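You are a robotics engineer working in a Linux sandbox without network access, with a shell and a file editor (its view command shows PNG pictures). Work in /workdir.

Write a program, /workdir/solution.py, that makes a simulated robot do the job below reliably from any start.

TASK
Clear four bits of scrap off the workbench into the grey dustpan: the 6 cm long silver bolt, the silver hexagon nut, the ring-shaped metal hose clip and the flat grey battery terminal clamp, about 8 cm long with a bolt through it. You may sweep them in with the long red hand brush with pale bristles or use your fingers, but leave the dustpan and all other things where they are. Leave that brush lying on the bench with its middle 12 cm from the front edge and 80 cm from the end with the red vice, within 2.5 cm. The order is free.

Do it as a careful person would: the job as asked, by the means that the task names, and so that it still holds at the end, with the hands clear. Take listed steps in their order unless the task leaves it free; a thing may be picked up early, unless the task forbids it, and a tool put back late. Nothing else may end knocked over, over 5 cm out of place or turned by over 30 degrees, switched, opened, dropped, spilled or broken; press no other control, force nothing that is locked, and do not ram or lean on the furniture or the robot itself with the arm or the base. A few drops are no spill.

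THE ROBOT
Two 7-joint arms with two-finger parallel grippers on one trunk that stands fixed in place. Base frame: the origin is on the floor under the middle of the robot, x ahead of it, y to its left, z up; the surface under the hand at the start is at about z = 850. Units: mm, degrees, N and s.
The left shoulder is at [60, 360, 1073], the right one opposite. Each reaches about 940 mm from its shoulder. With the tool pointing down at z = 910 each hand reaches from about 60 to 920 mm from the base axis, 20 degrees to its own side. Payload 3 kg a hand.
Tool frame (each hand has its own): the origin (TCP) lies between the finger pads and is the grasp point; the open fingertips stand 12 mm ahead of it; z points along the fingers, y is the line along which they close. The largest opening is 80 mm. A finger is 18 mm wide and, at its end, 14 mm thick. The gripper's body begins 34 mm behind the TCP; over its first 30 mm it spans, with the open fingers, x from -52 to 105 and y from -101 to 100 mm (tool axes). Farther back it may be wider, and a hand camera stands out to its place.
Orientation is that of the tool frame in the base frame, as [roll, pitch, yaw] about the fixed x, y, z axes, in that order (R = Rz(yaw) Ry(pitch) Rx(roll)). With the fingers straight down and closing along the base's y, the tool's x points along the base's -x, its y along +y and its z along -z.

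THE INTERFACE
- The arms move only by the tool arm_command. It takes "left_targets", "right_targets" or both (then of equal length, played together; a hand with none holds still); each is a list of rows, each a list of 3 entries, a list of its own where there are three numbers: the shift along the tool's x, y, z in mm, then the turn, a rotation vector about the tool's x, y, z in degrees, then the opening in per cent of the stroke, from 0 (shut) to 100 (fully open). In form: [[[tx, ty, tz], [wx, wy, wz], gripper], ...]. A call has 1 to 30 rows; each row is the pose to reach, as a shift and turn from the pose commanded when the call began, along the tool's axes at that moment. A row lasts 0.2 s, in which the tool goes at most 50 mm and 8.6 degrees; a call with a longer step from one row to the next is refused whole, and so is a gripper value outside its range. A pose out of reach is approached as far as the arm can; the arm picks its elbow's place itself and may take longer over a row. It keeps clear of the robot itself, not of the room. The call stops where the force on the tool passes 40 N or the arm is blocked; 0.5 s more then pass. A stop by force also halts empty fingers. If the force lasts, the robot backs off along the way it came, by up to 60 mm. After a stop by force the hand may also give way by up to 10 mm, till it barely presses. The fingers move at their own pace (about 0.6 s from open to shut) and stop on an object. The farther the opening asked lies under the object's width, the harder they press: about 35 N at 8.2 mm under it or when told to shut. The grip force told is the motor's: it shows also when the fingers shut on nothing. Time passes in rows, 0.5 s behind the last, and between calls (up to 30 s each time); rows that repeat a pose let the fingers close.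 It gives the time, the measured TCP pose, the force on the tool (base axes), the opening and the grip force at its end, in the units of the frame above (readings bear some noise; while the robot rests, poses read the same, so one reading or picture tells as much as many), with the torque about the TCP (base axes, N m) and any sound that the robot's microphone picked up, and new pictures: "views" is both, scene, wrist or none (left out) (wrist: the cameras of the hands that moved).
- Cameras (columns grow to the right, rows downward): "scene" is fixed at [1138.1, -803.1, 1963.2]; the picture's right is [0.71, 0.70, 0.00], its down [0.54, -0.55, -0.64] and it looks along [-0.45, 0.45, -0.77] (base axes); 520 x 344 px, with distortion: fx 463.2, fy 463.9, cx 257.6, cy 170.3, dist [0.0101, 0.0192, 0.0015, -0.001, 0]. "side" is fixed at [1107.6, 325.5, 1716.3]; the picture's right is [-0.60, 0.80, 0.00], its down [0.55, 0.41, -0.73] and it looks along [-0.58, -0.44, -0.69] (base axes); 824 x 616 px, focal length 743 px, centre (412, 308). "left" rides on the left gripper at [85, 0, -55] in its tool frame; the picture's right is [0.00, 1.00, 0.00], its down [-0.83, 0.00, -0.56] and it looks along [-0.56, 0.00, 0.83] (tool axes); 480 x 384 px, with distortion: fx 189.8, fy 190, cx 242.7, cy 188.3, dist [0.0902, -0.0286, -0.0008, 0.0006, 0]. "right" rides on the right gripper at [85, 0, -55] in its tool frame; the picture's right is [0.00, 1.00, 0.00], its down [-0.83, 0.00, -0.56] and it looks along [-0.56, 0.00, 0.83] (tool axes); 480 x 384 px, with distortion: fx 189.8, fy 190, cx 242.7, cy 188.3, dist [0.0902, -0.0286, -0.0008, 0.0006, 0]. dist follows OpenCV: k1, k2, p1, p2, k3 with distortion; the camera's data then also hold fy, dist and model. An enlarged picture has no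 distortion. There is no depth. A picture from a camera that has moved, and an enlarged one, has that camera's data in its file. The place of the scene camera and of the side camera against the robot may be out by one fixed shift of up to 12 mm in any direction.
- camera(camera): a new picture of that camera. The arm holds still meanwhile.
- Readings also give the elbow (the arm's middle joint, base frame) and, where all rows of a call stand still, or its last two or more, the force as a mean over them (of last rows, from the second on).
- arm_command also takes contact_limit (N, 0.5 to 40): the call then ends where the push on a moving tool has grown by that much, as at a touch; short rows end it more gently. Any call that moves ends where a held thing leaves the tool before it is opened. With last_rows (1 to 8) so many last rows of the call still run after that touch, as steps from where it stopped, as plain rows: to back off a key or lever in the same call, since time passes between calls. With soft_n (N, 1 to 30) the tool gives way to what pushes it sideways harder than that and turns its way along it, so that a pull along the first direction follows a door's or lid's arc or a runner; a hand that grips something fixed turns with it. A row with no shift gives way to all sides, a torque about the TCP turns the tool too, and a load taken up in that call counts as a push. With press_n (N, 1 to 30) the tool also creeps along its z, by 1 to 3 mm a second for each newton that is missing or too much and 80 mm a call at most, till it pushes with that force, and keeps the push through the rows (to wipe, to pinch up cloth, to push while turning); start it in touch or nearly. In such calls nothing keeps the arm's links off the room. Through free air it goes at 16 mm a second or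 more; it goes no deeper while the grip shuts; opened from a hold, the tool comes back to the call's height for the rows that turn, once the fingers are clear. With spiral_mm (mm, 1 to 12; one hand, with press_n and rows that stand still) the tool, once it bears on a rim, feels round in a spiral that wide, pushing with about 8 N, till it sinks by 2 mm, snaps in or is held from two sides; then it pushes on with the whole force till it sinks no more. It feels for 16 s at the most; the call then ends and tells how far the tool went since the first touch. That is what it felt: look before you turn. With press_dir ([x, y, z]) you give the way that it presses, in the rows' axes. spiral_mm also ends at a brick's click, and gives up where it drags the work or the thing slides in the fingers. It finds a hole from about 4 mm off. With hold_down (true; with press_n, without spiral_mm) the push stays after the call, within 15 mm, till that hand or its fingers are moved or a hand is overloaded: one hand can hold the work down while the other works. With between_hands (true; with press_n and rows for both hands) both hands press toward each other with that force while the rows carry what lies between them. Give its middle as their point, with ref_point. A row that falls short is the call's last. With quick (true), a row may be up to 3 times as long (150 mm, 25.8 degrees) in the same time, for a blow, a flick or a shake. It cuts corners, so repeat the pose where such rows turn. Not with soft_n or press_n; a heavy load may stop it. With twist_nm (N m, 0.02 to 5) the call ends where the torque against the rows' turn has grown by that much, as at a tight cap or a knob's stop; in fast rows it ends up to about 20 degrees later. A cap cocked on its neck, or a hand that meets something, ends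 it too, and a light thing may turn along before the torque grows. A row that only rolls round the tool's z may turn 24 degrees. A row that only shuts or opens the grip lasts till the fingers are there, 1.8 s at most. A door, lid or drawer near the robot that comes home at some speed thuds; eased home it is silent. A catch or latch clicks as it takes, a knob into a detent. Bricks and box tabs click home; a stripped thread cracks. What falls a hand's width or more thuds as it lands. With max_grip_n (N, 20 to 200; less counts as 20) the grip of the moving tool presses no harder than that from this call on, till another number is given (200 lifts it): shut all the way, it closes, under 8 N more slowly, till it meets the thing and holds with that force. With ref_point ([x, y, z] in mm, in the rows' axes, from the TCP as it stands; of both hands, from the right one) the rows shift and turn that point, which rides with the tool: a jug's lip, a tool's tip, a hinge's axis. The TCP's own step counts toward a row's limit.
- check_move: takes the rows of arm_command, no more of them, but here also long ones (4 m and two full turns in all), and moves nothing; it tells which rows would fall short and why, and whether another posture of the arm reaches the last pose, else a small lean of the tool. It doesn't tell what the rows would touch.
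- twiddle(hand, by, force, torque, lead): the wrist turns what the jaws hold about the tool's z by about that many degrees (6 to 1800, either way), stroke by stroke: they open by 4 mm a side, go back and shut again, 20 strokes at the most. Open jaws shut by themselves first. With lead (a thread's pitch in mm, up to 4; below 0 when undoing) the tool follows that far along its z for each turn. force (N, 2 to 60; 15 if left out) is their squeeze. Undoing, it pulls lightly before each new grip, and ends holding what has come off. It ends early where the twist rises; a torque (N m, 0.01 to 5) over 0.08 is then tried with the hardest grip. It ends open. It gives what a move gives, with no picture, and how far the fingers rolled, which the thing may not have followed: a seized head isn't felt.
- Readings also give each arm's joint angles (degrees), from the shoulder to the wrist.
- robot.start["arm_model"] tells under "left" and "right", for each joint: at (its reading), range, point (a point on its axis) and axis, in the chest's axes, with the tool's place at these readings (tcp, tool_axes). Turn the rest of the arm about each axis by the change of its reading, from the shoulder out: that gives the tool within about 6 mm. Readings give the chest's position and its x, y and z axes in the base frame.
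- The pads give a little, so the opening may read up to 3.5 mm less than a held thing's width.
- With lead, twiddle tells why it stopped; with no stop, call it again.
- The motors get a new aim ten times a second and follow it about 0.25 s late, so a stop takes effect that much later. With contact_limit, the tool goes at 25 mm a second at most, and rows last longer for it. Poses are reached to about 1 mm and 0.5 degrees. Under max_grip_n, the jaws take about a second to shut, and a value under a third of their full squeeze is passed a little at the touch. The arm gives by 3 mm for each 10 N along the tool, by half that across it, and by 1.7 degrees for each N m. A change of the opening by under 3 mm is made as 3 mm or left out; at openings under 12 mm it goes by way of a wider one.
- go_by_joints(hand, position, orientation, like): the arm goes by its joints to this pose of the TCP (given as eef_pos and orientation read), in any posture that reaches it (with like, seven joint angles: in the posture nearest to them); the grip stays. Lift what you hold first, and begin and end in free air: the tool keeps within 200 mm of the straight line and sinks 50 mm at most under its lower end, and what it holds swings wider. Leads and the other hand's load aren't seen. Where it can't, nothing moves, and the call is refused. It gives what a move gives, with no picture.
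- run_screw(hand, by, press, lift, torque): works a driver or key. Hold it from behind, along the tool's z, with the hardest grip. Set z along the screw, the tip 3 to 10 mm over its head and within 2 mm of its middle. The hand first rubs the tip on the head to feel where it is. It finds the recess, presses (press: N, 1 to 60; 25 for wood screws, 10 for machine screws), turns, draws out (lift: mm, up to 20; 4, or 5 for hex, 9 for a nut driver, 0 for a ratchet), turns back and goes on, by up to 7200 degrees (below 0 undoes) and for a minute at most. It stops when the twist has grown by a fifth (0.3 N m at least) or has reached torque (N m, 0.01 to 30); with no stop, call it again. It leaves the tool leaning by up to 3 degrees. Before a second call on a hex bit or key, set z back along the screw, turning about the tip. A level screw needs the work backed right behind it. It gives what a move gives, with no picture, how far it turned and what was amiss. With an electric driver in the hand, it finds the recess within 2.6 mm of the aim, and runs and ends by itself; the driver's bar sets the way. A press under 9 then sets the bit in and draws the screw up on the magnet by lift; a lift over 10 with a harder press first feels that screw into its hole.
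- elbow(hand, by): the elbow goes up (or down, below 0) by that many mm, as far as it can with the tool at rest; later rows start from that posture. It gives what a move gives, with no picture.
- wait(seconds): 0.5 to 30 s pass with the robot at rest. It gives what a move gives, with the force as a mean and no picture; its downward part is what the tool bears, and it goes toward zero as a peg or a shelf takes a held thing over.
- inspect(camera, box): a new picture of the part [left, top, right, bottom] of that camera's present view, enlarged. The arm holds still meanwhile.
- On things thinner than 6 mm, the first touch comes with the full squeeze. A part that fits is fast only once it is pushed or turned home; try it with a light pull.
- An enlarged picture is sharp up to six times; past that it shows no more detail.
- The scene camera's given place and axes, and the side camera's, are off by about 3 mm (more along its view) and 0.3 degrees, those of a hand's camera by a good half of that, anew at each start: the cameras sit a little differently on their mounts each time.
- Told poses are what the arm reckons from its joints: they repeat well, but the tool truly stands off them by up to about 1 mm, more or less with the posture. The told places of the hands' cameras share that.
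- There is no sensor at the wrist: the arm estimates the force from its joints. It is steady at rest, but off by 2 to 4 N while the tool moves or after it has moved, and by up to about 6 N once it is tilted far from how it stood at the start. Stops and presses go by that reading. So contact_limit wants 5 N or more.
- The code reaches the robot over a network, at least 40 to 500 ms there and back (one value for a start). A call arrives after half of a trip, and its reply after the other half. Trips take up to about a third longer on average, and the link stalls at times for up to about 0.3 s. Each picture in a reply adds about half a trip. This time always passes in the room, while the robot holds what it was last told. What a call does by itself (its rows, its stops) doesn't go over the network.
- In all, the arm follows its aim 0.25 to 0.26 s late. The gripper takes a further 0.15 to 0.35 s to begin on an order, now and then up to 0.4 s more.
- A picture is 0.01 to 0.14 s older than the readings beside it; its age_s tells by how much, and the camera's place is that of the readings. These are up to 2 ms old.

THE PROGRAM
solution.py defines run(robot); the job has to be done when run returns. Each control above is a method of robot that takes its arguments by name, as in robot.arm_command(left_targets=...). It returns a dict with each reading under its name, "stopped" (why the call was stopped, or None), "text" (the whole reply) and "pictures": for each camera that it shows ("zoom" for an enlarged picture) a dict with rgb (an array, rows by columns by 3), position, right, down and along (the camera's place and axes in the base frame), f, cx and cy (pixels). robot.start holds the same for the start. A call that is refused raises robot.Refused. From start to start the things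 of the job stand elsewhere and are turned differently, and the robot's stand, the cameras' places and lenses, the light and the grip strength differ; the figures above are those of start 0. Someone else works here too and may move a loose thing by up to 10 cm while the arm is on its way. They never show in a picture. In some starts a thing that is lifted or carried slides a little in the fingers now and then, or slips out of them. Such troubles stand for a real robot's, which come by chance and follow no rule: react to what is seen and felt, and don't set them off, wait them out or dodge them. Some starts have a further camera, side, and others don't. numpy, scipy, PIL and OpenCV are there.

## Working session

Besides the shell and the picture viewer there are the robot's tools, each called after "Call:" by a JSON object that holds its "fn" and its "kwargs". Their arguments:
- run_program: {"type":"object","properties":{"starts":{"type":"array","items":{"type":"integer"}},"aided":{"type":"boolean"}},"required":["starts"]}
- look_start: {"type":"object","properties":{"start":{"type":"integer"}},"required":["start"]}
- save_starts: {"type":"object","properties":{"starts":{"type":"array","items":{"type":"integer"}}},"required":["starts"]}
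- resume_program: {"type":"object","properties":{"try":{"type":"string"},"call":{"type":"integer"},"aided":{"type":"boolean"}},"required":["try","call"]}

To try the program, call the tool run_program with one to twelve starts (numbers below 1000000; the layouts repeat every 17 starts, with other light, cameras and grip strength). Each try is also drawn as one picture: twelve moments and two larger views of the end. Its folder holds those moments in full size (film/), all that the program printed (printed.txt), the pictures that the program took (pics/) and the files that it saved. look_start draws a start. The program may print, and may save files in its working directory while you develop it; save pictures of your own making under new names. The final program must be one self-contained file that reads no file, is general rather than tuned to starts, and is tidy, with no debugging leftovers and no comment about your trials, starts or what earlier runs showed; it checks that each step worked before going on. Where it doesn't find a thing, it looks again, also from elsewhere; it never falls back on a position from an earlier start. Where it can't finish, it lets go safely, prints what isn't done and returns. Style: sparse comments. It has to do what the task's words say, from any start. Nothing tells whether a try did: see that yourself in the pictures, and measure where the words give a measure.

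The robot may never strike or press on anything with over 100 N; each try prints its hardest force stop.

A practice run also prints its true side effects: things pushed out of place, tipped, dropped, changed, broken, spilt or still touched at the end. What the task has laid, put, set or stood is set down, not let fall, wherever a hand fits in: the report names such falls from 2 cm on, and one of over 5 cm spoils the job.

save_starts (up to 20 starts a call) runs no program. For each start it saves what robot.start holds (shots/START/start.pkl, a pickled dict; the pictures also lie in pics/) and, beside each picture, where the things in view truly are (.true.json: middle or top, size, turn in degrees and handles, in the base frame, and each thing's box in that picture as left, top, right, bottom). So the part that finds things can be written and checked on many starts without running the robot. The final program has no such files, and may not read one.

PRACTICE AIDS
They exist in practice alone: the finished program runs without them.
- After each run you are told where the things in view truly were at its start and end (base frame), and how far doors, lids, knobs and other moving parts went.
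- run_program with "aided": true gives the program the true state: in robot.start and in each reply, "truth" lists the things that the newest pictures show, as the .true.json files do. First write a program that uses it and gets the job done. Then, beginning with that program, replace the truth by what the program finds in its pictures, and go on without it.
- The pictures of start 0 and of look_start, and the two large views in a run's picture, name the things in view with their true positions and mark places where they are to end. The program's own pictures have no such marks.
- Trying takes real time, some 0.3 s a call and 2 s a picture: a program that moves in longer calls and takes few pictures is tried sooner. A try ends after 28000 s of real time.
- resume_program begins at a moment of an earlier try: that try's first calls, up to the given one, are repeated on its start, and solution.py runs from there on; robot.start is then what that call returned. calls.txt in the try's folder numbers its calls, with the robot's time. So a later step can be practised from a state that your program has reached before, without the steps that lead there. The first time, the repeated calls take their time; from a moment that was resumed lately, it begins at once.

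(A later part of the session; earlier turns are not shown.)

```bash
cd /workdir && for s in 2008 2014; do echo == $s; grep -n "SHIFT\|TRUTH\|STOP\|dustpan 1\|dustpan 0\|PICKFAIL" runs/023_start$s/log.txt | cut -c1-200; done; echo; grep -n -A14 "SHIFT battery" runs/023_start2008/log.txt | cut -c1-170
```

```text
== 2008
7:  look 1 [562, -250] 390 [dustpan 1.27 [540, -289] 90 e1.1] brush 0.39
46:SHIFT battery terminal clamp cost 9.1 right (24, -2) 82 pitch 15 h 2.5 skew 0 [778.0, -331.0, 869.0, -105.0, 15.0] -> pan [48.0, 64.0] [484.0, -219.0, 870.0, 67.0, 15.0]
50:      TRUTH battery terminal clamp [784.0, -307.0, 853.0, -98.0, 867.0] -> [783.0, -308.0, 904.0, -98.0, 918.0] tilt 1
52:      TRUTH battery terminal clamp [783.0, -308.0, 904.0, -98.0, 918.0] -> [622.0, -211.0, 914.0, -32.0, 930.0] tilt 3
54:      TRUTH battery terminal clamp [622.0, -211.0, 914.0, -32.0, 930.0] -> [491.0, -241.0, 873.0, 55.0, 889.0] tilt 2
56:      TRUTH battery terminal clamp [491.0, -241.0, 873.0, 55.0, 889.0] -> [474.0, -243.0, 873.0, 70.0, 889.0] tilt 2
58:      TRUTH battery terminal clamp [474.0, -243.0, 873.0, 70.0, 889.0] -> [474.0, -243.0, 853.0, 69.0, 867.0] tilt 1
64:  look 19 [540, -289] 390 [dustpan 1.28 [540, -290] 90 e1.6]
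73:SHIFT bolt cost 4.3 right (-6, 0) 90 pitch 0 h 1.5 skew 0 [562.0, -58.0, 864.0, 15.0, 0.0] -> pan [64.0, -80.0] [620.0, -219.0, 867.0, 90.0, 0.0]
77:      TRUTH bolt [557.0, -58.0, 850.0, -167.0, 867.0] -> [557.0, -59.0, 868.0, -167.0, 885.0] tilt 1
79:      TRUTH bolt [557.0, -59.0, 868.0, -167.0, 885.0] -> [620.0, -224.0, 870.0, -91.0, 888.0] tilt 1
81:      TRUTH bolt [620.0, -224.0, 870.0, -91.0, 888.0] -> [619.0, -226.0, 854.0, -90.0, 872.0] tilt 1
87:  look 23 [540, -290] 390 [dustpan 1.29 [540, -289] 90 e1.5]
95:SHIFT hose clip cost 7.1 left (0, 0) 0 pitch 0 h 1.5 skew 0 [508.0, 104.0, 864.0, -9.0, 0.0] -> pan [64.0, -16.0] [555.0, -225.0, 867.0, -45.0, 0.0]
99:      TRUTH hose clip [506.0, 105.0, 850.0, 81.0, 863.0] -> [506.0, 106.0, 866.0, 81.0, 880.0] tilt 1
101:      TRUTH hose clip [506.0, 106.0, 866.0, 81.0, 880.0] -> [554.0, -225.0, 871.0, 44.0, 884.0] tilt 1
103:      TRUTH hose clip [554.0, -225.0, 871.0, 44.0, 884.0] -> [555.0, -224.0, 853.0, 45.0, 867.0] tilt 1
110:  look 26 [540, -289] 390 [dustpan 1.28 [542, -288] 90 e2.3]
119:SHIFT nut cost 8.3 right (0, 0) 30 pitch -15 h 1.5 skew 0 [619.0, -58.0, 865.0, -14.0, -15.0] -> pan [10.0, -64.0] [606.0, -278.0, 869.0, -75.0, -15.0]
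121:      TRUTH nut [619.0, -58.0, 850.0, 46.0, 858.0] -> [533.0, -52.0, 850.0, 27.0, 858.0] tilt 0
125:PICKFAIL
129:  look 30 [542, -288] 390 [dustpan 1.31 [541, -287] 90 e1.4]
142:SHIFT nut cost 8.6 right (0, 0) 30 pitch 0 h 1.5 skew 0 [533.0, -52.0, 864.0, -32.0, 0.0] -> pan [30.0, 16.0] [525.0, -257.0, 867.0, -105.0, 0.0]
146:      TRUTH nut [533.0, -52.0, 850.0, 27.0, 858.0] -> [533.0, -52.0, 863.0, 27.0, 871.0] tilt 0
148:      TRUTH nut [533.0, -52.0, 863.0, 27.0, 871.0] -> [526.0, -257.0, 874.0, -46.0, 883.0] tilt 0
150:      TRUTH nut [526.0, -257.0, 874.0, -46.0, 883.0] -> [527.0, -257.0, 854.0, -45.0, 862.0] tilt 0
156:  look 36 [541, -287] 390 [dustpan 1.29 [542, -288] 90 e1.8]
164:SHIFT brush cost 3.6 left (40, 0) 90 pitch 0 h 37 skew 0 [595.0, 259.0, 899.0, -90.0, 0.0] -> pan [407.0, 8.0] [532.0, 79.0, 899.0, -90.0, 0.0]
168:      TRUTH brush [595.0, 300.0, 850.0, -90.0, 928.0] -> [594.0, 300.0, 858.0, -90.0, 936.0] tilt 0
170:      TRUTH brush [594.0, 300.0, 858.0, -90.0, 936.0] -> [533.0, 119.0, 858.0, -90.0, 936.0] tilt 0
172:      TRUTH brush [533.0, 119.0, 858.0, -90.0, 936.0] -> [532.0, 119.0, 850.0, -90.0, 928.0] tilt 0
182:  look 40 [542, -288] 390 [dustpan 1.28 [542, -288] 90 e1.5]
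== 2014
7:  look 1 [559, -250] 390 [dustpan 1.34 [561, -251] 90 e2.2] brush 0.48
50:SHIFT battery terminal clamp cost 12.5 right (24, -2) 82 pitch 0 h 6 skew 0 [777.0, -280.0, 871.0, -105.0, 0.0] -> pan [48.0, 64.0] [495.0, -226.0, 872.0, -98.0, 0.0]
54:      TRUTH battery terminal clamp [782.0, -258.0, 853.0, -99.0, 866.0] -> [782.0, -258.0, 887.0, -99.0, 900.0] tilt 0
56:      TRUTH battery terminal clamp [782.0, -258.0, 887.0, -99.0, 900.0] -> [498.0, -203.0, 874.0, -97.0, 889.0] tilt 2
58:      TRUTH battery terminal clamp [498.0, -203.0, 874.0, -97.0, 889.0] -> [498.0, -203.0, 854.0, -97.0, 867.0] tilt 0
64:  look 21 [561, -251] 390 [dustpan 1.33 [561, -250] 90 e2.3]
72:SHIFT bolt cost 4.6 right (-6, 0) 90 pitch 0 h 1.5 skew 0 [539.0, 73.0, 864.0, 47.0, 0.0] -> pan [64.0, -80.0] [641.0, -180.0, 867.0, 90.0, 0.0]
77:      TRUTH bolt [535.0, 69.0, 850.0, -134.0, 868.0] -> [534.0, 69.0, 867.0, -134.0, 884.0] tilt 1
79:      TRUTH bolt [534.0, 69.0, 867.0, -134.0, 884.0] -> [639.0, -184.0, 872.0, -91.0, 890.0] tilt 1
81:      TRUTH bolt [639.0, -184.0, 872.0, -91.0, 890.0] -> [640.0, -186.0, 854.0, -91.0, 872.0] tilt 1
87:  look 24 [561, -250] 390 [dustpan 1.29 [561, -250] 90 e2.4]
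94:SHIFT hose clip cost 7.6 right (0, 0) 0 pitch 0 h 1.5 skew 0 [565.0, -23.0, 864.0, -26.0, 0.0] -> pan [64.0, -16.0] [577.0, -186.0, 867.0, -45.0, 0.0]
98:      TRUTH hose clip [567.0, -24.0, 850.0, 64.0, 863.0] -> [566.0, -25.0, 867.0, 64.0, 880.0] tilt 1
100:      TRUTH hose clip [566.0, -25.0, 867.0, 64.0, 880.0] -> [578.0, -188.0, 871.0, 45.0, 884.0] tilt 1
102:      TRUTH hose clip [578.0, -188.0, 871.0, 45.0, 884.0] -> [578.0, -188.0, 854.0, 45.0, 867.0] tilt 1
108:  look 27 [561, -250] 390 [dustpan 1.33 [561, -249] 90 e2.7]
118:SHIFT nut cost 8.0 left (0, 0) 30 pitch -15 h 1.5 skew 0 [551.0, 148.0, 865.0, -6.0, -15.0] -> pan [10.0, -48.0] [609.0, -239.0, 869.0, -75.0, -15.0]
122:      TRUTH nut [551.0, 148.0, 850.0, 173.0, 858.0] -> [551.0, 148.0, 862.0, 173.0, 870.0] tilt 1
124:      TRUTH nut [551.0, 148.0, 862.0, 173.0, 870.0] -> [610.0, -240.0, 863.0, 105.0, 871.0] tilt 0
126:      TRUTH nut [610.0, -240.0, 863.0, 105.0, 871.0] -> [610.0, -239.0, 853.0, 105.0, 862.0] tilt 0
133:  look 31 [561, -249] 390 [dustpan 1.28 [562, -249] 90 e2.1]
141:SHIFT brush cost 3.8 left (40, 0) 90 pitch 0 h 37 skew 0 [638.0, 312.0, 899.0, 90.0, 0.0] -> pan [424.0, 36.0] [529.0, 135.0, 899.0, 90.0, 0.0]
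145:      TRUTH brush [637.0, 351.0, 850.0, -90.0, 928.0] -> [637.0, 351.0, 859.0, -90.0, 936.0] tilt 0
147:      TRUTH brush [637.0, 351.0, 859.0, -90.0, 936.0] -> [529.0, 173.0, 859.0, -90.0, 936.0] tilt 0
149:      TRUTH brush [529.0, 173.0, 859.0, -90.0, 936.0] -> [529.0, 173.0, 851.0, -90.0, 929.0] tilt 0
159:  look 35 [562, -249] 390 [dustpan 1.30 [562, -249] 90 e2.5]

46:SHIFT battery terminal clamp cost 9.1 right (24, -2) 82 pitch 15 h 2.5 skew 0 [778.0, -331.0, 869.0, -105.0, 15.0] -> pan [48.0, 64.0] [484.0, -219.0, 870.0, 67.0, 15.
47-    155.7 r 19  [778, -331, 965] [180, -15, 75] w 32.9 0.1 F [-1.8, 0.4, 2.0]  
48-    160.7 r 20 g [778, -332, 869] [-180, -15, 75] w 32.9 0.0 F [-1.6, 2.3, 0.6]  
49-    162.9 r 3  [778, -332, 870] [-180, -15, 76] w 12.9 20.6 F [-1.5, 1.7, 0.9]  
50-      TRUTH battery terminal clamp [784.0, -307.0, 853.0, -98.0, 867.0] -> [783.0, -308.0, 904.0, -98.0, 918.0] tilt 1
51-    174.5 r 6  [778, -332, 921] [-180, -15, 76] w 12.9 20.3 F [-1.2, 0.5, -0.9]  
52-      TRUTH battery terminal clamp [783.0, -308.0, 904.0, -98.0, 918.0] -> [622.0, -211.0, 914.0, -32.0, 930.0] tilt 3
53-    180.4 r 24  [643, -226, 933] [180, -15, 146] w 12.6 20.2 F [-0.4, 0.6, -0.2]  
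54-      TRUTH battery terminal clamp [622.0, -211.0, 914.0, -32.0, 930.0] -> [491.0, -241.0, 873.0, 55.0, 889.0] tilt 2
55-    186.2 r 24  [507, -220, 892] [-180, -15, -128] w 12.6 20.8 F [-2.3, -0.6, -1.7]  
56-      TRUTH battery terminal clamp [491.0, -241.0, 873.0, 55.0, 889.0] -> [474.0, -243.0, 873.0, 70.0, 889.0] tilt 2
57-    188.1 r 4  [484, -219, 892] [180, -15, -113] w 12.6 20.6 F [-0.4, -0.9, -0.5]  
58-      TRUTH battery terminal clamp [474.0, -243.0, 873.0, 70.0, 889.0] -> [474.0, -243.0, 853.0, 69.0, 867.0] tilt 1
59-    190.1 r 5 g [484, -219, 871] [-180, -15, -113] w 12.6 19.8 F [-0.2, 0.3, 2.2]  
60-    191.9 r 3  [484, -219, 870] [-180, -15, -113] w 26.6 0.1 F [0.0, -0.2, 1.3]  
```

Call:
{"fn": "run_program", "kwargs": {"starts": [2018,2019,2020,2021,2022,30003,41117,52229,63341,74453,85565,96677], "aided": true}}

```text
start 2018: the program ran to its end; ended at 445 s after 165 calls; force stops 0; side effects: none; picture: runs/024_start2018/film.png
truly, at the start (base frame, mm): bolt middle [494.0, -65.0, 859.0], turned -144.0 degrees; dustpan top [563.0, -394.0, 855.0], turned 102.0 degrees; nut middle [507.0, 18.0, 854.0], turned -143.0 degrees; hose clip middle [573.0, 46.0, 856.0], turned 27.0 degrees; battery terminal clamp middle [832.0, -358.0, 859.0], turned -98.0 degrees; hand brush middle [679.0, 286.0, 889.0], turned -90.0 degrees; workbench top top [980.0, -120.0, 850.0], turned -90.0 degrees; cover bolt middle [770.0, 86.0, 884.0], turned -90.0 degrees; dustpan middle [571.0, -431.0, 882.0], turned 102.0 degrees; small washer middle [774.0, 210.0, 853.0], turned -90.0 degrees; cover bolt middle [859.0, 175.0, 884.0], turned -90.0 degrees; black card end middle [815.0, 218.0, 853.0], turned to 0.0 degrees (shut 0.0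, open 150.0); plastic tag middle [780.0, 15.0, 851.0], turned -90.0 degrees; cover bolt middle [803.0, -34.0, 884.0], turned -90.0 degrees; purple battery pack release button middle [873.0, 266.0, 895.0], slid to -0.0 (shut 0.0, open 3.0); plastic tag middle [781.0, -219.0, 851.0], turned -90.0 degrees
truly, at the end (base frame, mm): bolt middle [635.0, -352.0, 863.0], turned -78.0 degrees; dustpan top [563.0, -394.0, 855.0], turned 102.0 degrees; nut middle [633.0, -408.0, 857.0], turned -168.0 degrees; hose clip middle [577.0, -371.0, 860.0], turned 31.0 degrees; battery terminal clamp middle [500.0, -396.0, 860.0], turned 85.0 degrees; hand brush middle [580.0, 69.0, 889.0], turned -90.0 degrees; workbench top top [980.0, -120.0, 850.0], turned -90.0 degrees; terminal clamp bolt middle [502.0, -417.0, 862.0], turned to -0.0 degrees (shut 0.0, open 720.0); dustpan middle [571.0, -431.0, 882.0], turned 102.0 degrees; vice jaw middle [470.0, 760.0, 920.0], slid to 0.0 (shut 0.0, open 80.0); vice screw bar middle [395.0, 760.0, 896.0], turned to 0.0 degrees (shut 0.0, open 200.0)
truly, parts that move: black card end turns from 0 (shut) to 150 (open) degrees: 0 at the start, 0 to 0 on the way, 0 at the end; purple battery pack release button slides from 0 (shut) to 3 (open) mm: -0 at the start, -0 to -0 on the way, -0 at the end; vice jaw slides from 0 (shut) to 80 (open) mm: 0 at the start, 0 to 0 on the way, 0 at the end; vice screw bar turns from 0 (shut) to 200 (open) degrees: 0 at the start, 0 to 0 on the way, 0 at the end; parts scale tare button slides from 0 (shut) to 2 (open) mm: -0 at the start, -0 to -0 on the way, -0 at the end; round cream release button slides from 0 (shut) to 4 (open) mm: -0 at the start, -0 to -0 on the way, -0 at the end; terminal clamp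 bolt turns from 0 (shut) to 720 (open) degrees: -0 at the start, -0 to -0 on the way, -0 at the end; spare purple pack release button slides from 0 (shut) to 3 (open) mm: -0 at the start, -0 to -0 on the way, -0 at the end
Done: the scrap is in the dustpan and the brush is at its place.

start 2019: the program ran to its end; ended at 426 s after 144 calls; force stops 0; side effects: none; picture: runs/024_start2019/film.png
truly, at the start (base frame, mm): bolt middle [510.0, -63.0, 859.0], turned 73.0 degrees; dustpan top [531.0, -323.0, 855.0], turned 84.0 degrees; nut middle [684.0, 30.0, 854.0], turned -11.0 degrees; hose clip middle [609.0, -72.0, 856.0], turned 82.0 degrees; battery terminal clamp middle [782.0, -208.0, 859.0], turned -98.0 degrees; hand brush middle [652.0, 375.0, 889.0], turned -90.0 degrees; workbench top top [930.0, 30.0, 850.0], turned -90.0 degrees; dustpan middle [527.0, -361.0, 882.0], turned 84.0 degrees; cover bolt middle [720.0, 236.0, 884.0], turned -90.0 degrees; spare purple pack release button middle [753.0, -452.0, 892.0], slid to -0.0 (shut 0.0, open 3.0); round cream release button middle [824.0, -186.0, 900.0], slid to -0.0 (shut 0.0, open 4.0); terminal clamp bolt middle [781.0, -188.0, 861.0], turned to -0.0 degrees (shut 0.0, open 720.0); red box flap middle [777.0, -190.0, 851.0], turned -90.0 degrees; small washer middle [724.0, 360.0, 853.0], turned -90.0 degrees; cover bolt middle [809.0, 325.0, 884.0], turned -90.0 degrees; cover bolt middle [753.0, 116.0, 884.0], turned -90.0 degrees
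truly, at the end (base frame, mm): bolt middle [597.0, -307.0, 863.0], turned 98.0 degrees; dustpan top [531.0, -323.0, 855.0], turned 84.0 degrees; nut middle [454.0, -273.0, 858.0], turned -51.0 degrees; hose clip middle [537.0, -294.0, 860.0], turned 128.0 degrees; battery terminal clamp middle [465.0, -323.0, 860.0], turned 66.0 degrees; hand brush middle [532.0, 214.0, 889.0], turned -90.0 degrees; workbench top top [930.0, 30.0, 850.0], turned -90.0 degrees; terminal clamp bolt middle [461.0, -343.0, 861.0], turned to -0.0 degrees (shut 0.0, open 720.0); dustpan middle [527.0, -361.0, 882.0], turned 84.0 degrees; spare purple pack release button middle [753.0, -452.0, 892.0], slid to -0.0 (shut 0.0, open 3.0)
truly, parts that move: spare purple pack release button slides from 0 (shut) to 3 (open) mm: -0 at the start, -0 to -0 on the way, -0 at the end; round cream release button slides from 0 (shut) to 4 (open) mm: -0 at the start, -0 to -0 on the way, -0 at the end; terminal clamp bolt turns from 0 (shut) to 720 (open) degrees: -0 at the start, -0 to -0 on the way, -0 at the end; black card end turns from 0 (shut) to 150 (open) degrees: 0 at the start, 0 to 0 on the way, 0 at the end; purple battery pack release button slides from 0 (shut) to 3 (open) mm: -0 at the start, -0 to -0 on the way, -0 at the end; parts scale tare button slides from 0 (shut) to 2 (open) mm: -0 at the start, -0 to -0 on the way, -0 at the end; vice jaw slides from 0 (shut) to 80 (open) mm: 0 at the start, 0 to 0 on the way, 0 at the end
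Done: the scrap is in the dustpan and the brush is at its place.

start 2020: the program ran to its end; ended at 374 s after 152 calls; force stops 0; side effects: none; picture: runs/024_start2020/film.png
truly, at the start (base frame, mm): bolt middle [512.0, 4.0, 859.0], turned -157.0 degrees; dustpan top [543.0, -479.0, 855.0], turned -79.0 degrees; nut middle [500.0, 107.0, 854.0], turned 88.0 degrees; hose clip middle [607.0, 63.0, 856.0], turned 40.0 degrees; battery terminal clamp middle [782.0, -308.0, 859.0], turned -98.0 degrees; hand brush middle [614.0, 300.0, 889.0], turned -90.0 degrees; workbench top top [930.0, -70.0, 850.0], turned -90.0 degrees; cover bolt middle [720.0, 136.0, 884.0], turned -90.0 degrees; dustpan middle [536.0, -442.0, 882.0], turned -79.0 degrees; plastic tag middle [731.0, -169.0, 851.0], turned -90.0 degrees; small washer middle [724.0, 260.0, 853.0], turned -90.0 degrees; cover bolt middle [753.0, 16.0, 884.0], turned -90.0 degrees; plastic tag middle [730.0, 65.0, 851.0], turned -90.0 degrees; terminal clamp bolt middle [781.0, -288.0, 861.0], turned to -0.0 degrees (shut 0.0, open 720.0); cover bolt middle [809.0, 225.0, 884.0], turned -90.0 degrees; round cream release button middle [824.0, -286.0, 900.0], slid to -0.0 (shut 0.0, open 4.0)
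truly, at the end (base frame, mm): bolt middle [471.0, -523.0, 863.0], turned 99.0 degrees; dustpan top [543.0, -479.0, 855.0], turned -79.0 degrees; nut middle [505.0, -530.0, 858.0], turned 86.0 degrees; hose clip middle [533.0, -497.0, 860.0], turned 44.0 degrees; battery terminal clamp middle [611.0, -475.0, 860.0], turned -98.0 degrees; hand brush middle [527.0, 119.0, 889.0], turned -90.0 degrees; workbench top top [930.0, -70.0, 850.0], turned -90.0 degrees; dustpan middle [536.0, -442.0, 882.0], turned -79.0 degrees; terminal clamp bolt middle [609.0, -455.0, 862.0], turned to -0.0 degrees (shut 0.0, open 720.0); vice jaw middle [420.0, 810.0, 920.0], slid to 0.0 (shut 0.0, open 80.0); spare purple pack release button middle [753.0, -552.0, 892.0], slid to -0.0 (shut 0.0, open 3.0); parts scale tare button middle [739.0, 520.0, 869.0], slid to -0.0 (shut 0.0, open 2.0); vice screw bar middle [345.0, 810.0, 896.0], turned to 0.0 degrees (shut 0.0, open 200.0)
truly, parts that move: terminal clamp bolt turns from 0 (shut) to 720 (open) degrees: -0 at the start, -0 to -0 on the way, -0 at the end; round cream release button slides from 0 (shut) to 4 (open) mm: -0 at the start, -0 to -0 on the way, -0 at the end; spare purple pack release button slides from 0 (shut) to 3 (open) mm: -0 at the start, -0 to -0 on the way, -0 at the end; black card end turns from 0 (shut) to 150 (open) degrees: 0 at the start, 0 to 0 on the way, 0 at the end; vice jaw slides from 0 (shut) to 80 (open) mm: 0 at the start, 0 to 0 on the way, 0 at the end; parts scale tare button slides from 0 (shut) to 2 (open) mm: -0 at the start, -0 to -0 on the way, -0 at the end; vice screw bar turns from 0 (shut) to 200 (open) degrees: 0 at the start, 0 to 0 on the way, 0 at the end; purple battery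 pack release button slides from 0 (shut) to 3 (open) mm: -0 at the start, -0 to -0 on the way, -0 at the end
Done: the scrap is in the dustpan and the brush is at its place.

start 2021: the program ran to its end; ended at 466 s after 184 calls; force stops 0; side effects: none; picture: runs/024_start2021/film.png
truly, at the start (base frame, mm): bolt middle [455.0, -34.0, 859.0], turned 133.0 degrees; dustpan top [522.0, -390.0, 855.0], turned -95.0 degrees; nut middle [621.0, -144.0, 854.0], turned -57.0 degrees; hose clip middle [495.0, 178.0, 856.0], turned -53.0 degrees; battery terminal clamp middle [782.0, -358.0, 859.0], turned -98.0 degrees; hand brush middle [672.0, 288.0, 889.0], turned -90.0 degrees; workbench top top [930.0, -120.0, 850.0], turned -90.0 degrees; dustpan middle [525.0, -352.0, 882.0], turned -95.0 degrees; plastic tag middle [731.0, -219.0, 851.0], turned -90.0 degrees; round cream release button middle [824.0, -336.0, 900.0], slid to -0.0 (shut 0.0, open 4.0); terminal clamp bolt middle [781.0, -338.0, 861.0], turned to -0.0 degrees (shut 0.0, open 720.0); red box flap middle [777.0, -340.0, 851.0], turned -90.0 degrees; cover bolt middle [720.0, 86.0, 884.0], turned -90.0 degrees; pressure plate middle [836.0, -161.0, 894.0], turned -90.0 degrees; small washer middle [724.0, 210.0, 853.0], turned -90.0 degrees; cover bolt middle [753.0, -34.0, 884.0], turned -90.0 degrees
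truly, at the end (base frame, mm): bolt middle [597.0, -426.0, 863.0], turned 84.0 degrees; dustpan top [522.0, -390.0, 855.0], turned -95.0 degrees; nut middle [586.0, -368.0, 857.0], turned 10.0 degrees; hose clip middle [530.0, -421.0, 860.0], turned -50.0 degrees; battery terminal clamp middle [456.0, -394.0, 860.0], turned -83.0 degrees; hand brush middle [529.0, 69.0, 889.0], turned -90.0 degrees; terminal clamp bolt middle [450.0, -375.0, 862.0], turned to -0.0 degrees (shut 0.0, open 720.0); dustpan middle [525.0, -352.0, 882.0], turned -95.0 degrees; vice jaw middle [420.0, 760.0, 920.0], slid to 0.0 (shut 0.0, open 80.0); vice screw bar middle [345.0, 760.0, 896.0], turned to 0.0 degrees (shut 0.0, open 200.0); spare purple pack release button middle [753.0, -602.0, 892.0], slid to -0.0 (shut 0.0, open 3.0); parts scale tare button middle [739.0, 470.0, 869.0], slid to -0.0 (shut 0.0, open 2.0)
truly, parts that move: round cream release button slides from 0 (shut) to 4 (open) mm: -0 at the start, -0 to -0 on the way, -0 at the end; terminal clamp bolt turns from 0 (shut) to 720 (open) degrees: -0 at the start, -0 to -0 on the way, -0 at the end; black card end turns from 0 (shut) to 150 (open) degrees: 0 at the start, 0 to 0 on the way, 0 at the end; purple battery pack release button slides from 0 (shut) to 3 (open) mm: -0 at the start, -0 to -0 on the way, -0 at the end; vice jaw slides from 0 (shut) to 80 (open) mm: 0 at the start, 0 to 0 on the way, 0 at the end; vice screw bar turns from 0 (shut) to 200 (open) degrees: 0 at the start, 0 to 0 on the way, 0 at the end; parts scale tare button slides from 0 (shut) to 2 (open) mm: -0 at the start, -0 to -0 on the way, -0 at the end; spare purple pack release button slides from 0 (shut) to 3 (open) mm: -0 at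 the start, -0 to -0 on the way, -0 at the end
Done: the scrap is in the dustpan and the brush is at its place.

start 2022: the program ran to its end; ended at 442 s after 151 calls; force stops 0; side effects: none; picture: runs/024_start2022/film.png
truly, at the start (base frame, mm): bolt middle [586.0, -10.0, 859.0], turned -125.0 degrees; dustpan top [560.0, -300.0, 855.0], turned -90.0 degrees; nut middle [546.0, 47.0, 854.0], turned -134.0 degrees; hose clip middle [462.0, 165.0, 856.0], turned -155.0 degrees; battery terminal clamp middle [782.0, -308.0, 859.0], turned -98.0 degrees; hand brush middle [526.0, 319.0, 889.0], turned -90.0 degrees; workbench top top [930.0, -70.0, 850.0], turned -90.0 degrees; dustpan middle [560.0, -262.0, 882.0], turned -90.0 degrees; plastic tag middle [731.0, -169.0, 851.0], turned -90.0 degrees; cover bolt middle [720.0, 136.0, 884.0], turned -90.0 degrees; small washer middle [724.0, 260.0, 853.0], turned -90.0 degrees; cover bolt middle [753.0, 16.0, 884.0], turned -90.0 degrees; terminal clamp bolt middle [781.0, -288.0, 861.0], turned to -0.0 degrees (shut 0.0, open 720.0); round cream release button middle [824.0, -286.0, 900.0], slid to -0.0 (shut 0.0, open 4.0); pressure plate middle [836.0, -111.0, 894.0], turned -90.0 degrees; red box flap middle [777.0, -290.0, 851.0], turned -90.0 degrees
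truly, at the end (base frame, mm): bolt middle [641.0, -324.0, 863.0], turned 89.0 degrees; dustpan top [560.0, -300.0, 855.0], turned -90.0 degrees; nut middle [609.0, -325.0, 858.0], turned -119.0 degrees; hose clip middle [557.0, -326.0, 860.0], turned -90.0 degrees; battery terminal clamp middle [496.0, -310.0, 860.0], turned -77.0 degrees; hand brush middle [527.0, 121.0, 889.0], turned -90.0 degrees; workbench top top [930.0, -70.0, 850.0], turned -90.0 degrees; vice jaw middle [420.0, 810.0, 920.0], slid to 0.0 (shut 0.0, open 80.0); terminal clamp bolt middle [488.0, -291.0, 862.0], turned to -0.0 degrees (shut 0.0, open 720.0); dustpan middle [560.0, -262.0, 882.0], turned -90.0 degrees; spare purple pack release button middle [753.0, -552.0, 892.0], slid to -0.0 (shut 0.0, open 3.0); parts scale tare button middle [739.0, 520.0, 869.0], slid to -0.0 (shut 0.0, open 2.0); vice screw bar middle [345.0, 810.0, 896.0], turned to 0.0 degrees (shut 0.0, open 200.0)
truly, parts that move: terminal clamp bolt turns from 0 (shut) to 720 (open) degrees: -0 at the start, -0 to -0 on the way, -0 at the end; round cream release button slides from 0 (shut) to 4 (open) mm: -0 at the start, -0 to -0 on the way, -0 at the end; black card end turns from 0 (shut) to 150 (open) degrees: 0 at the start, 0 to 0 on the way, 0 at the end; purple battery pack release button slides from 0 (shut) to 3 (open) mm: -0 at the start, -0 to -0 on the way, -0 at the end; spare purple pack release button slides from 0 (shut) to 3 (open) mm: -0 at the start, -0 to -0 on the way, -0 at the end; vice jaw slides from 0 (shut) to 80 (open) mm: 0 at the start, 0 to 0 on the way, 0 at the end; parts scale tare button slides from 0 (shut) to 2 (open) mm: -0 at the start, -0 to -0 on the way, -0 at the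 end; vice screw bar turns from 0 (shut) to 200 (open) degrees: 0 at the start, 0 to 0 on the way, 0 at the end
Done: the scrap is in the dustpan and the brush is at its place.

start 30003: the program ran to its end; ended at 587 s after 227 calls; force stops 0; side effects: none; picture: runs/024_start30003/film.png
truly, at the start (base frame, mm): bolt middle [455.0, -34.0, 859.0], turned 133.0 degrees; dustpan top [522.0, -390.0, 855.0], turned -95.0 degrees; nut middle [621.0, -144.0, 854.0], turned -57.0 degrees; hose clip middle [495.0, 178.0, 856.0], turned -53.0 degrees; battery terminal clamp middle [782.0, -358.0, 859.0], turned -98.0 degrees; hand brush middle [672.0, 288.0, 889.0], turned -90.0 degrees; workbench top top [930.0, -120.0, 850.0], turned -90.0 degrees; dustpan middle [525.0, -352.0, 882.0], turned -95.0 degrees; cover bolt middle [720.0, 86.0, 884.0], turned -90.0 degrees; small washer middle [724.0, 210.0, 853.0], turned -90.0 degrees; cover bolt middle [809.0, 175.0, 884.0], turned -90.0 degrees; black card end middle [765.0, 218.0, 853.0], turned to 0.0 degrees (shut 0.0, open 150.0); purple battery pack release button middle [823.0, 266.0, 895.0], slid to -0.0 (shut 0.0, open 3.0); plastic tag middle [731.0, -219.0, 851.0], turned -90.0 degrees; plastic tag middle [730.0, 15.0, 851.0], turned -90.0 degrees; cover bolt middle [753.0, -34.0, 884.0], turned -90.0 degrees
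truly, at the end (base frame, mm): bolt middle [599.0, -423.0, 863.0], turned 84.0 degrees; dustpan top [522.0, -390.0, 855.0], turned -95.0 degrees; nut middle [437.0, -424.0, 858.0], turned -50.0 degrees; hose clip middle [533.0, -424.0, 860.0], turned -12.0 degrees; battery terminal clamp middle [459.0, -391.0, 860.0], turned -83.0 degrees; hand brush middle [528.0, 68.0, 889.0], turned -90.0 degrees; workbench top top [930.0, -120.0, 850.0], turned -90.0 degrees; terminal clamp bolt middle [452.0, -372.0, 862.0], turned to -0.0 degrees (shut 0.0, open 720.0); dustpan middle [525.0, -352.0, 882.0], turned -95.0 degrees; vice jaw middle [420.0, 760.0, 920.0], slid to 0.0 (shut 0.0, open 80.0); vice screw bar middle [345.0, 760.0, 896.0], turned to 0.0 degrees (shut 0.0, open 200.0); spare purple pack release button middle [753.0, -602.0, 892.0], slid to -0.0 (shut 0.0, open 3.0); parts scale tare button middle [739.0, 470.0, 869.0], slid to -0.0 (shut 0.0, open 2.0)
truly, parts that move: black card end turns from 0 (shut) to 150 (open) degrees: 0 at the start, 0 to 0 on the way, 0 at the end; purple battery pack release button slides from 0 (shut) to 3 (open) mm: -0 at the start, -0 to -0 on the way, -0 at the end; vice jaw slides from 0 (shut) to 80 (open) mm: 0 at the start, 0 to 0 on the way, 0 at the end; vice screw bar turns from 0 (shut) to 200 (open) degrees: 0 at the start, 0 to 0 on the way, 0 at the end; parts scale tare button slides from 0 (shut) to 2 (open) mm: -0 at the start, -0 to -0 on the way, -0 at the end; spare purple pack release button slides from 0 (shut) to 3 (open) mm: -0 at the start, -0 to -0 on the way, -0 at the end; round cream release button slides from 0 (shut) to 4 (open) mm: -0 at the start, -0 to -0 on the way, -0 at the end; terminal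 clamp bolt turns from 0 (shut) to 720 (open) degrees: -0 at the start, -0 to -0 on the way, -0 at the end
Done: the scrap is in the dustpan and the brush is at its place.

start 41117: the program ran to its end; ended at 501 s after 184 calls; force stops 0; side effects: none; picture: runs/024_start41117/film.png
truly, at the start (base frame, mm): bolt middle [453.0, -47.0, 859.0], turned -39.0 degrees; dustpan top [494.0, -373.0, 855.0], turned -88.0 degrees; nut middle [527.0, 76.0, 854.0], turned -102.0 degrees; hose clip middle [540.0, -20.0, 856.0], turned 84.0 degrees; battery terminal clamp middle [732.0, -308.0, 859.0], turned -98.0 degrees; hand brush middle [608.0, 271.0, 889.0], turned -90.0 degrees; workbench top top [880.0, -70.0, 850.0], turned -90.0 degrees; dustpan middle [493.0, -335.0, 882.0], turned -88.0 degrees; round cream release button middle [774.0, -286.0, 900.0], slid to -0.0 (shut 0.0, open 4.0); terminal clamp bolt middle [731.0, -288.0, 861.0], turned to -0.0 degrees (shut 0.0, open 720.0); red box flap middle [727.0, -290.0, 851.0], turned -90.0 degrees; cover bolt middle [670.0, 136.0, 884.0], turned -90.0 degrees; spare purple pack release button middle [703.0, -552.0, 892.0], slid to -0.0 (shut 0.0, open 3.0); plastic tag middle [681.0, -169.0, 851.0], turned -90.0 degrees; cover bolt middle [759.0, 225.0, 884.0], turned -90.0 degrees; small washer middle [674.0, 260.0, 853.0], turned -90.0 degrees
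truly, at the end (base frame, mm): bolt middle [574.0, -394.0, 863.0], turned 91.0 degrees; dustpan top [494.0, -373.0, 855.0], turned -88.0 degrees; nut middle [540.0, -343.0, 857.0], turned -43.0 degrees; hose clip middle [514.0, -401.0, 860.0], turned 46.0 degrees; battery terminal clamp middle [431.0, -385.0, 860.0], turned -76.0 degrees; hand brush middle [475.0, 123.0, 889.0], turned -90.0 degrees; workbench top top [880.0, -70.0, 850.0], turned -90.0 degrees; terminal clamp bolt middle [423.0, -366.0, 862.0], turned to 0.0 degrees (shut 0.0, open 720.0); dustpan middle [493.0, -335.0, 882.0], turned -88.0 degrees; spare purple pack release button middle [703.0, -552.0, 892.0], slid to -0.0 (shut 0.0, open 3.0); parts scale tare button middle [689.0, 520.0, 869.0], slid to -0.0 (shut 0.0, open 2.0); vice jaw middle [370.0, 810.0, 920.0], slid to 0.0 (shut 0.0, open 80.0); sponge middle [710.0, -660.0, 866.0]; spare purple pack middle [750.0, -545.0, 875.0], turned -82.0 degrees
truly, parts that move: round cream release button slides from 0 (shut) to 4 (open) mm: -0 at the start, -0 to -0 on the way, -0 at the end; terminal clamp bolt turns from 0 (shut) to 720 (open) degrees: -0 at the start, -0 to -0 on the way, 0 at the end; spare purple pack release button slides from 0 (shut) to 3 (open) mm: -0 at the start, -0 to -0 on the way, -0 at the end; purple battery pack release button slides from 0 (shut) to 3 (open) mm: -0 at the start, -0 to -0 on the way, -0 at the end; black card end turns from 0 (shut) to 150 (open) degrees: 0 at the start, 0 to 0 on the way, 0 at the end; parts scale tare button slides from 0 (shut) to 2 (open) mm: -0 at the start, -0 to -0 on the way, -0 at the end; vice jaw slides from 0 (shut) to 80 (open) mm: 0 at the start, 0 to 0 on the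 way, 0 at the end; vice screw bar turns from 0 (shut) to 200 (open) degrees: 0 at the start, 0 to 0 on the way, 0 at the end
Done: the scrap is in the dustpan and the brush is at its place.

start 52229: the program ran to its end; ended at 480 s after 176 calls; force stops 0; side effects: none; picture: runs/024_start52229/film.png
truly, at the start (base frame, mm): bolt middle [512.0, 28.0, 859.0], turned 82.0 degrees; dustpan top [560.0, -350.0, 855.0], turned -90.0 degrees; nut middle [606.0, -66.0, 854.0], turned 148.0 degrees; hose clip middle [655.0, 31.0, 856.0], turned -44.0 degrees; battery terminal clamp middle [782.0, -358.0, 859.0], turned -98.0 degrees; hand brush middle [483.0, 224.0, 889.0], turned -90.0 degrees; workbench top top [930.0, -120.0, 850.0], turned -90.0 degrees; dustpan middle [560.0, -312.0, 882.0], turned -90.0 degrees; cover bolt middle [720.0, 86.0, 884.0], turned -90.0 degrees; cover bolt middle [809.0, 175.0, 884.0], turned -90.0 degrees; small washer middle [724.0, 210.0, 853.0], turned -90.0 degrees; purple battery pack release button middle [823.0, 266.0, 895.0], slid to -0.0 (shut 0.0, open 3.0); black card end middle [765.0, 218.0, 853.0], turned to 0.0 degrees (shut 0.0, open 150.0); flattened wiper sleeve middle [830.0, 216.0, 853.0], turned -90.0 degrees; round cream release button middle [824.0, -336.0, 900.0], slid to -0.0 (shut 0.0, open 4.0); purple battery pack middle [869.0, 256.0, 878.0], turned -102.0 degrees
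truly, at the end (base frame, mm): bolt middle [638.0, -379.0, 863.0], turned 89.0 degrees; dustpan top [560.0, -350.0, 855.0], turned -90.0 degrees; nut middle [626.0, -288.0, 857.0], turned 170.0 degrees; hose clip middle [573.0, -380.0, 860.0], turned -16.0 degrees; battery terminal clamp middle [494.0, -361.0, 860.0], turned -78.0 degrees; hand brush middle [528.0, 69.0, 889.0], turned -90.0 degrees; vice jaw middle [420.0, 760.0, 920.0], slid to 0.0 (shut 0.0, open 80.0); terminal clamp bolt middle [486.0, -342.0, 862.0], turned to 0.0 degrees (shut 0.0, open 720.0); dustpan middle [560.0, -312.0, 882.0], turned -90.0 degrees; vice screw bar middle [345.0, 760.0, 896.0], turned to 0.0 degrees (shut 0.0, open 200.0); spare purple pack release button middle [753.0, -602.0, 892.0], slid to -0.0 (shut 0.0, open 3.0); parts scale tare button middle [739.0, 470.0, 869.0], slid to -0.0 (shut 0.0, open 2.0)
truly, parts that move: purple battery pack release button slides from 0 (shut) to 3 (open) mm: -0 at the start, -0 to -0 on the way, -0 at the end; black card end turns from 0 (shut) to 150 (open) degrees: 0 at the start, 0 to 0 on the way, 0 at the end; round cream release button slides from 0 (shut) to 4 (open) mm: -0 at the start, -0 to -0 on the way, -0 at the end; vice jaw slides from 0 (shut) to 80 (open) mm: 0 at the start, 0 to 0 on the way, 0 at the end; vice screw bar turns from 0 (shut) to 200 (open) degrees: 0 at the start, 0 to 0 on the way, 0 at the end; parts scale tare button slides from 0 (shut) to 2 (open) mm: -0 at the start, -0 to -0 on the way, -0 at the end; spare purple pack release button slides from 0 (shut) to 3 (open) mm: -0 at the start, -0 to -0 on the way, -0 at the end; terminal clamp bolt turns from 0 (shut) to 720 (open) degrees: -0 at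 the start, -0 to -0 on the way, 0 at the end
Done: the scrap is in the dustpan and the brush is at its place.

start 63341: the program ran to its end; ended at 412 s after 165 calls; force stops 0; side effects: none; picture: runs/024_start63341/film.png
truly, at the start (base frame, mm): bolt middle [586.0, -10.0, 859.0], turned -125.0 degrees; dustpan top [560.0, -300.0, 855.0], turned -90.0 degrees; nut middle [546.0, 47.0, 854.0], turned -134.0 degrees; hose clip middle [462.0, 165.0, 856.0], turned -155.0 degrees; battery terminal clamp middle [782.0, -308.0, 859.0], turned -98.0 degrees; hand brush middle [526.0, 319.0, 889.0], turned -90.0 degrees; workbench top top [930.0, -70.0, 850.0], turned -90.0 degrees; dustpan middle [560.0, -262.0, 882.0], turned -90.0 degrees; cover bolt middle [720.0, 136.0, 884.0], turned -90.0 degrees; small washer middle [724.0, 260.0, 853.0], turned -90.0 degrees; plastic tag middle [731.0, -169.0, 851.0], turned -90.0 degrees; black card end middle [765.0, 268.0, 853.0], turned to 0.0 degrees (shut 0.0, open 150.0); round cream release button middle [824.0, -286.0, 900.0], slid to -0.0 (shut 0.0, open 4.0); terminal clamp bolt middle [781.0, -288.0, 861.0], turned to -0.0 degrees (shut 0.0, open 720.0); red box flap middle [777.0, -290.0, 851.0], turned -90.0 degrees; cover bolt middle [809.0, 225.0, 884.0], turned -90.0 degrees
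truly, at the end (base frame, mm): bolt middle [574.0, -327.0, 863.0], turned -61.0 degrees; dustpan top [560.0, -300.0, 855.0], turned -90.0 degrees; nut middle [636.0, -345.0, 858.0], turned -120.0 degrees; hose clip middle [622.0, -288.0, 860.0], turned 177.0 degrees; battery terminal clamp middle [495.0, -309.0, 860.0], turned -81.0 degrees; hand brush middle [527.0, 121.0, 889.0], turned -90.0 degrees; workbench top top [930.0, -70.0, 850.0], turned -90.0 degrees; vice jaw middle [420.0, 810.0, 920.0], slid to 0.0 (shut 0.0, open 80.0); terminal clamp bolt middle [488.0, -290.0, 862.0], turned to -0.0 degrees (shut 0.0, open 720.0); spare purple pack release button middle [753.0, -552.0, 892.0], slid to -0.0 (shut 0.0, open 3.0); dustpan middle [560.0, -262.0, 882.0], turned -90.0 degrees; parts scale tare button middle [739.0, 520.0, 869.0], slid to -0.0 (shut 0.0, open 2.0); vice screw bar middle [345.0, 810.0, 896.0], turned to 0.0 degrees (shut 0.0, open 200.0)
truly, parts that move: black card end turns from 0 (shut) to 150 (open) degrees: 0 at the start, 0 to 0 on the way, 0 at the end; round cream release button slides from 0 (shut) to 4 (open) mm: -0 at the start, -0 to -0 on the way, -0 at the end; terminal clamp bolt turns from 0 (shut) to 720 (open) degrees: -0 at the start, -0 to -0 on the way, -0 at the end; purple battery pack release button slides from 0 (shut) to 3 (open) mm: -0 at the start, -0 to -0 on the way, -0 at the end; spare purple pack release button slides from 0 (shut) to 3 (open) mm: -0 at the start, -0 to -0 on the way, -0 at the end; vice jaw slides from 0 (shut) to 80 (open) mm: 0 at the start, 0 to 0 on the way, 0 at the end; parts scale tare button slides from 0 (shut) to 2 (open) mm: -0 at the start, -0 to -0 on the way, -0 at the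 end; vice screw bar turns from 0 (shut) to 200 (open) degrees: 0 at the start, 0 to 0 on the way, 0 at the end
Done: the scrap is in the dustpan and the brush is at its place.

start 74453: the program ran to its end; ended at 511 s after 201 calls; force stops 0; side effects: none; picture: runs/024_start74453/film.png
truly, at the start (base frame, mm): bolt middle [465.0, -13.0, 859.0], turned -97.0 degrees; dustpan top [518.0, -411.0, 855.0], turned 96.0 degrees; nut middle [589.0, -58.0, 854.0], turned 141.0 degrees; hose clip middle [639.0, 65.0, 856.0], turned -31.0 degrees; battery terminal clamp middle [782.0, -358.0, 859.0], turned -98.0 degrees; hand brush middle [509.0, 246.0, 889.0], turned -90.0 degrees; dustpan middle [522.0, -449.0, 882.0], turned 96.0 degrees; terminal clamp bolt middle [781.0, -338.0, 861.0], turned to -0.0 degrees (shut 0.0, open 720.0); round cream release button middle [824.0, -336.0, 900.0], slid to -0.0 (shut 0.0, open 4.0); red box flap middle [777.0, -340.0, 851.0], turned -90.0 degrees; plastic tag middle [731.0, -219.0, 851.0], turned -90.0 degrees; cover bolt middle [720.0, 86.0, 884.0], turned -90.0 degrees; spare purple pack release button middle [753.0, -602.0, 892.0], slid to -0.0 (shut 0.0, open 3.0); cover bolt middle [753.0, -34.0, 884.0], turned -90.0 degrees; small washer middle [724.0, 210.0, 853.0], turned -90.0 degrees; dusty battery pack middle [875.0, -326.0, 884.0], turned -85.0 degrees
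truly, at the end (base frame, mm): bolt middle [592.0, -377.0, 863.0], turned -85.0 degrees; dustpan top [518.0, -411.0, 855.0], turned 96.0 degrees; nut middle [561.0, -364.0, 858.0], turned 126.0 degrees; hose clip middle [506.0, -387.0, 860.0], turned -73.0 degrees; battery terminal clamp middle [449.0, -408.0, 860.0], turned 76.0 degrees; hand brush middle [532.0, 70.0, 889.0], turned -90.0 degrees; terminal clamp bolt middle [448.0, -428.0, 862.0], turned to -0.0 degrees (shut 0.0, open 720.0); dustpan middle [522.0, -449.0, 882.0], turned 96.0 degrees; vice jaw middle [420.0, 760.0, 920.0], slid to 0.0 (shut 0.0, open 80.0); vice screw bar middle [345.0, 760.0, 896.0], turned to 0.0 degrees (shut 0.0, open 200.0); spare purple pack release button middle [753.0, -602.0, 892.0], slid to -0.0 (shut 0.0, open 3.0); parts scale tare button middle [739.0, 470.0, 869.0], slid to -0.0 (shut 0.0, open 2.0)
truly, parts that move: terminal clamp bolt turns from 0 (shut) to 720 (open) degrees: -0 at the start, -0 to -0 on the way, -0 at the end; round cream release button slides from 0 (shut) to 4 (open) mm: -0 at the start, -0 to -0 on the way, -0 at the end; spare purple pack release button slides from 0 (shut) to 3 (open) mm: -0 at the start, -0 to -0 on the way, -0 at the end; black card end turns from 0 (shut) to 150 (open) degrees: 0 at the start, 0 to 0 on the way, 0 at the end; vice jaw slides from 0 (shut) to 80 (open) mm: 0 at the start, 0 to 0 on the way, 0 at the end; vice screw bar turns from 0 (shut) to 200 (open) degrees: 0 at the start, 0 to 0 on the way, 0 at the end; parts scale tare button slides from 0 (shut) to 2 (open) mm: -0 at the start, -0 to -0 on the way, -0 at the end; purple battery pack release button slides from 0 (shut) to 3 (open) mm: -0 at the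 start, -0 to -0 on the way, -0 at the end
Done: the scrap is in the dustpan and the brush is at its place.

start 85565: the program ran to its end; ended at 431 s after 147 calls; force stops 0; side effects: none; picture: runs/024_start85565/film.png
truly, at the start (base frame, mm): bolt middle [446.0, 122.0, 859.0], turned -10.0 degrees; dustpan top [560.0, -250.0, 855.0], turned -90.0 degrees; nut middle [584.0, 47.0, 854.0], turned 158.0 degrees; hose clip middle [532.0, 120.0, 856.0], turned 13.0 degrees; battery terminal clamp middle [782.0, -258.0, 859.0], turned -98.0 degrees; hand brush middle [472.0, 347.0, 889.0], turned -90.0 degrees; workbench top top [930.0, -20.0, 850.0], turned -90.0 degrees; dustpan middle [560.0, -212.0, 882.0], turned -90.0 degrees; cover bolt middle [720.0, 186.0, 884.0], turned -90.0 degrees; small washer middle [724.0, 310.0, 853.0], turned -90.0 degrees; plastic tag middle [730.0, 115.0, 851.0], turned -90.0 degrees; plastic tag middle [731.0, -119.0, 851.0], turned -90.0 degrees; cover bolt middle [753.0, 66.0, 884.0], turned -90.0 degrees; black card end middle [765.0, 318.0, 853.0], turned to 0.0 degrees (shut 0.0, open 150.0); cover bolt middle [809.0, 275.0, 884.0], turned -90.0 degrees; terminal clamp bolt middle [781.0, -238.0, 861.0], turned to -0.0 degrees (shut 0.0, open 720.0)
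truly, at the end (base frame, mm): bolt middle [638.0, -275.0, 863.0], turned 89.0 degrees; dustpan top [560.0, -250.0, 855.0], turned -90.0 degrees; nut middle [607.0, -290.0, 858.0], turned -135.0 degrees; hose clip middle [574.0, -264.0, 860.0], turned 0.0 degrees; battery terminal clamp middle [495.0, -258.0, 860.0], turned -82.0 degrees; hand brush middle [530.0, 173.0, 889.0], turned -90.0 degrees; spare purple pack release button middle [753.0, -502.0, 892.0], slid to -0.0 (shut 0.0, open 3.0); parts scale tare button middle [739.0, 570.0, 869.0], slid to -0.0 (shut 0.0, open 2.0)
truly, parts that move: black card end turns from 0 (shut) to 150 (open) degrees: 0 at the start, 0 to 0 on the way, 0 at the end; terminal clamp bolt turns from 0 (shut) to 720 (open) degrees: -0 at the start, -0 to -0 on the way, -0 at the end; spare purple pack release button slides from 0 (shut) to 3 (open) mm: -0 at the start, -0 to -0 on the way, -0 at the end; parts scale tare button slides from 0 (shut) to 2 (open) mm: -0 at the start, -0 to -0 on the way, -0 at the end; vice jaw slides from 0 (shut) to 80 (open) mm: 0 at the start, 0 to 0 on the way, 0 at the end; vice screw bar turns from 0 (shut) to 200 (open) degrees: 0 at the start, 0 to 0 on the way, 0 at the end; round cream release button slides from 0 (shut) to 4 (open) mm: -0 at the start, -0 to -0 on the way, -0 at the end; purple battery pack release button slides from 0 (shut) to 3 (open) mm: -0 at the start, -0 to -0 on the way, -0 at the end
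Done: the scrap is in the dustpan and the brush is at its place.

start 96677: the program ran to its end; ended at 428 s after 177 calls; force stops 0; side effects: none; picture: runs/024_start96677/film.png
truly, at the start (base frame, mm): bolt middle [455.0, -34.0, 859.0], turned 133.0 degrees; dustpan top [522.0, -390.0, 855.0], turned -95.0 degrees; nut middle [621.0, -144.0, 854.0], turned -57.0 degrees; hose clip middle [495.0, 178.0, 856.0], turned -53.0 degrees; battery terminal clamp middle [782.0, -358.0, 859.0], turned -98.0 degrees; hand brush middle [672.0, 288.0, 889.0], turned -90.0 degrees; workbench top top [930.0, -120.0, 850.0], turned -90.0 degrees; small washer middle [724.0, 210.0, 853.0], turned -90.0 degrees; cover bolt middle [720.0, 86.0, 884.0], turned -90.0 degrees; black card end middle [765.0, 218.0, 853.0], turned to 0.0 degrees (shut 0.0, open 150.0); purple battery pack release button middle [823.0, 266.0, 895.0], slid to -0.0 (shut 0.0, open 3.0); dustpan middle [525.0, -352.0, 882.0], turned -95.0 degrees; cover bolt middle [809.0, 175.0, 884.0], turned -90.0 degrees; flattened wiper sleeve middle [831.0, 216.0, 853.0], turned -90.0 degrees; parts scale tare button middle [739.0, 470.0, 869.0], slid to -0.0 (shut 0.0, open 2.0); purple battery pack middle [869.0, 256.0, 878.0], turned -102.0 degrees
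truly, at the end (base frame, mm): bolt middle [597.0, -428.0, 863.0], turned 83.0 degrees; dustpan top [522.0, -390.0, 855.0], turned -95.0 degrees; nut middle [586.0, -373.0, 858.0], turned 10.0 degrees; hose clip middle [529.0, -426.0, 860.0], turned -55.0 degrees; battery terminal clamp middle [457.0, -396.0, 860.0], turned -86.0 degrees; hand brush middle [530.0, 66.0, 889.0], turned -90.0 degrees; workbench top top [930.0, -120.0, 850.0], turned -90.0 degrees; terminal clamp bolt middle [451.0, -376.0, 862.0], turned to -0.0 degrees (shut 0.0, open 720.0); dustpan middle [525.0, -352.0, 882.0], turned -95.0 degrees; vice jaw middle [420.0, 760.0, 920.0], slid to 0.0 (shut 0.0, open 80.0); vice screw bar middle [345.0, 760.0, 896.0], turned to 0.0 degrees (shut 0.0, open 200.0); spare purple pack release button middle [753.0, -602.0, 892.0], slid to -0.0 (shut 0.0, open 3.0); parts scale tare button middle [739.0, 470.0, 869.0], slid to -0.0 (shut 0.0, open 2.0)
truly, parts that move: black card end turns from 0 (shut) to 150 (open) degrees: 0 at the start, 0 to 0 on the way, 0 at the end; purple battery pack release button slides from 0 (shut) to 3 (open) mm: -0 at the start, -0 to -0 on the way, -0 at the end; parts scale tare button slides from 0 (shut) to 2 (open) mm: -0 at the start, -0 to -0 on the way, -0 at the end; vice jaw slides from 0 (shut) to 80 (open) mm: 0 at the start, 0 to 0 on the way, 0 at the end; spare purple pack release button slides from 0 (shut) to 3 (open) mm: -0 at the start, -0 to -0 on the way, -0 at the end; vice screw bar turns from 0 (shut) to 200 (open) degrees: 0 at the start, 0 to 0 on the way, 0 at the end; round cream release button slides from 0 (shut) to 4 (open) mm: -0 at the start, -0 to -0 on the way, -0 at the end; terminal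 clamp bolt turns from 0 (shut) to 720 (open) degrees: -0 at the start, -0 to -0 on the way, -0 at the end
Done: the scrap is in the dustpan and the brush is at its place.
```

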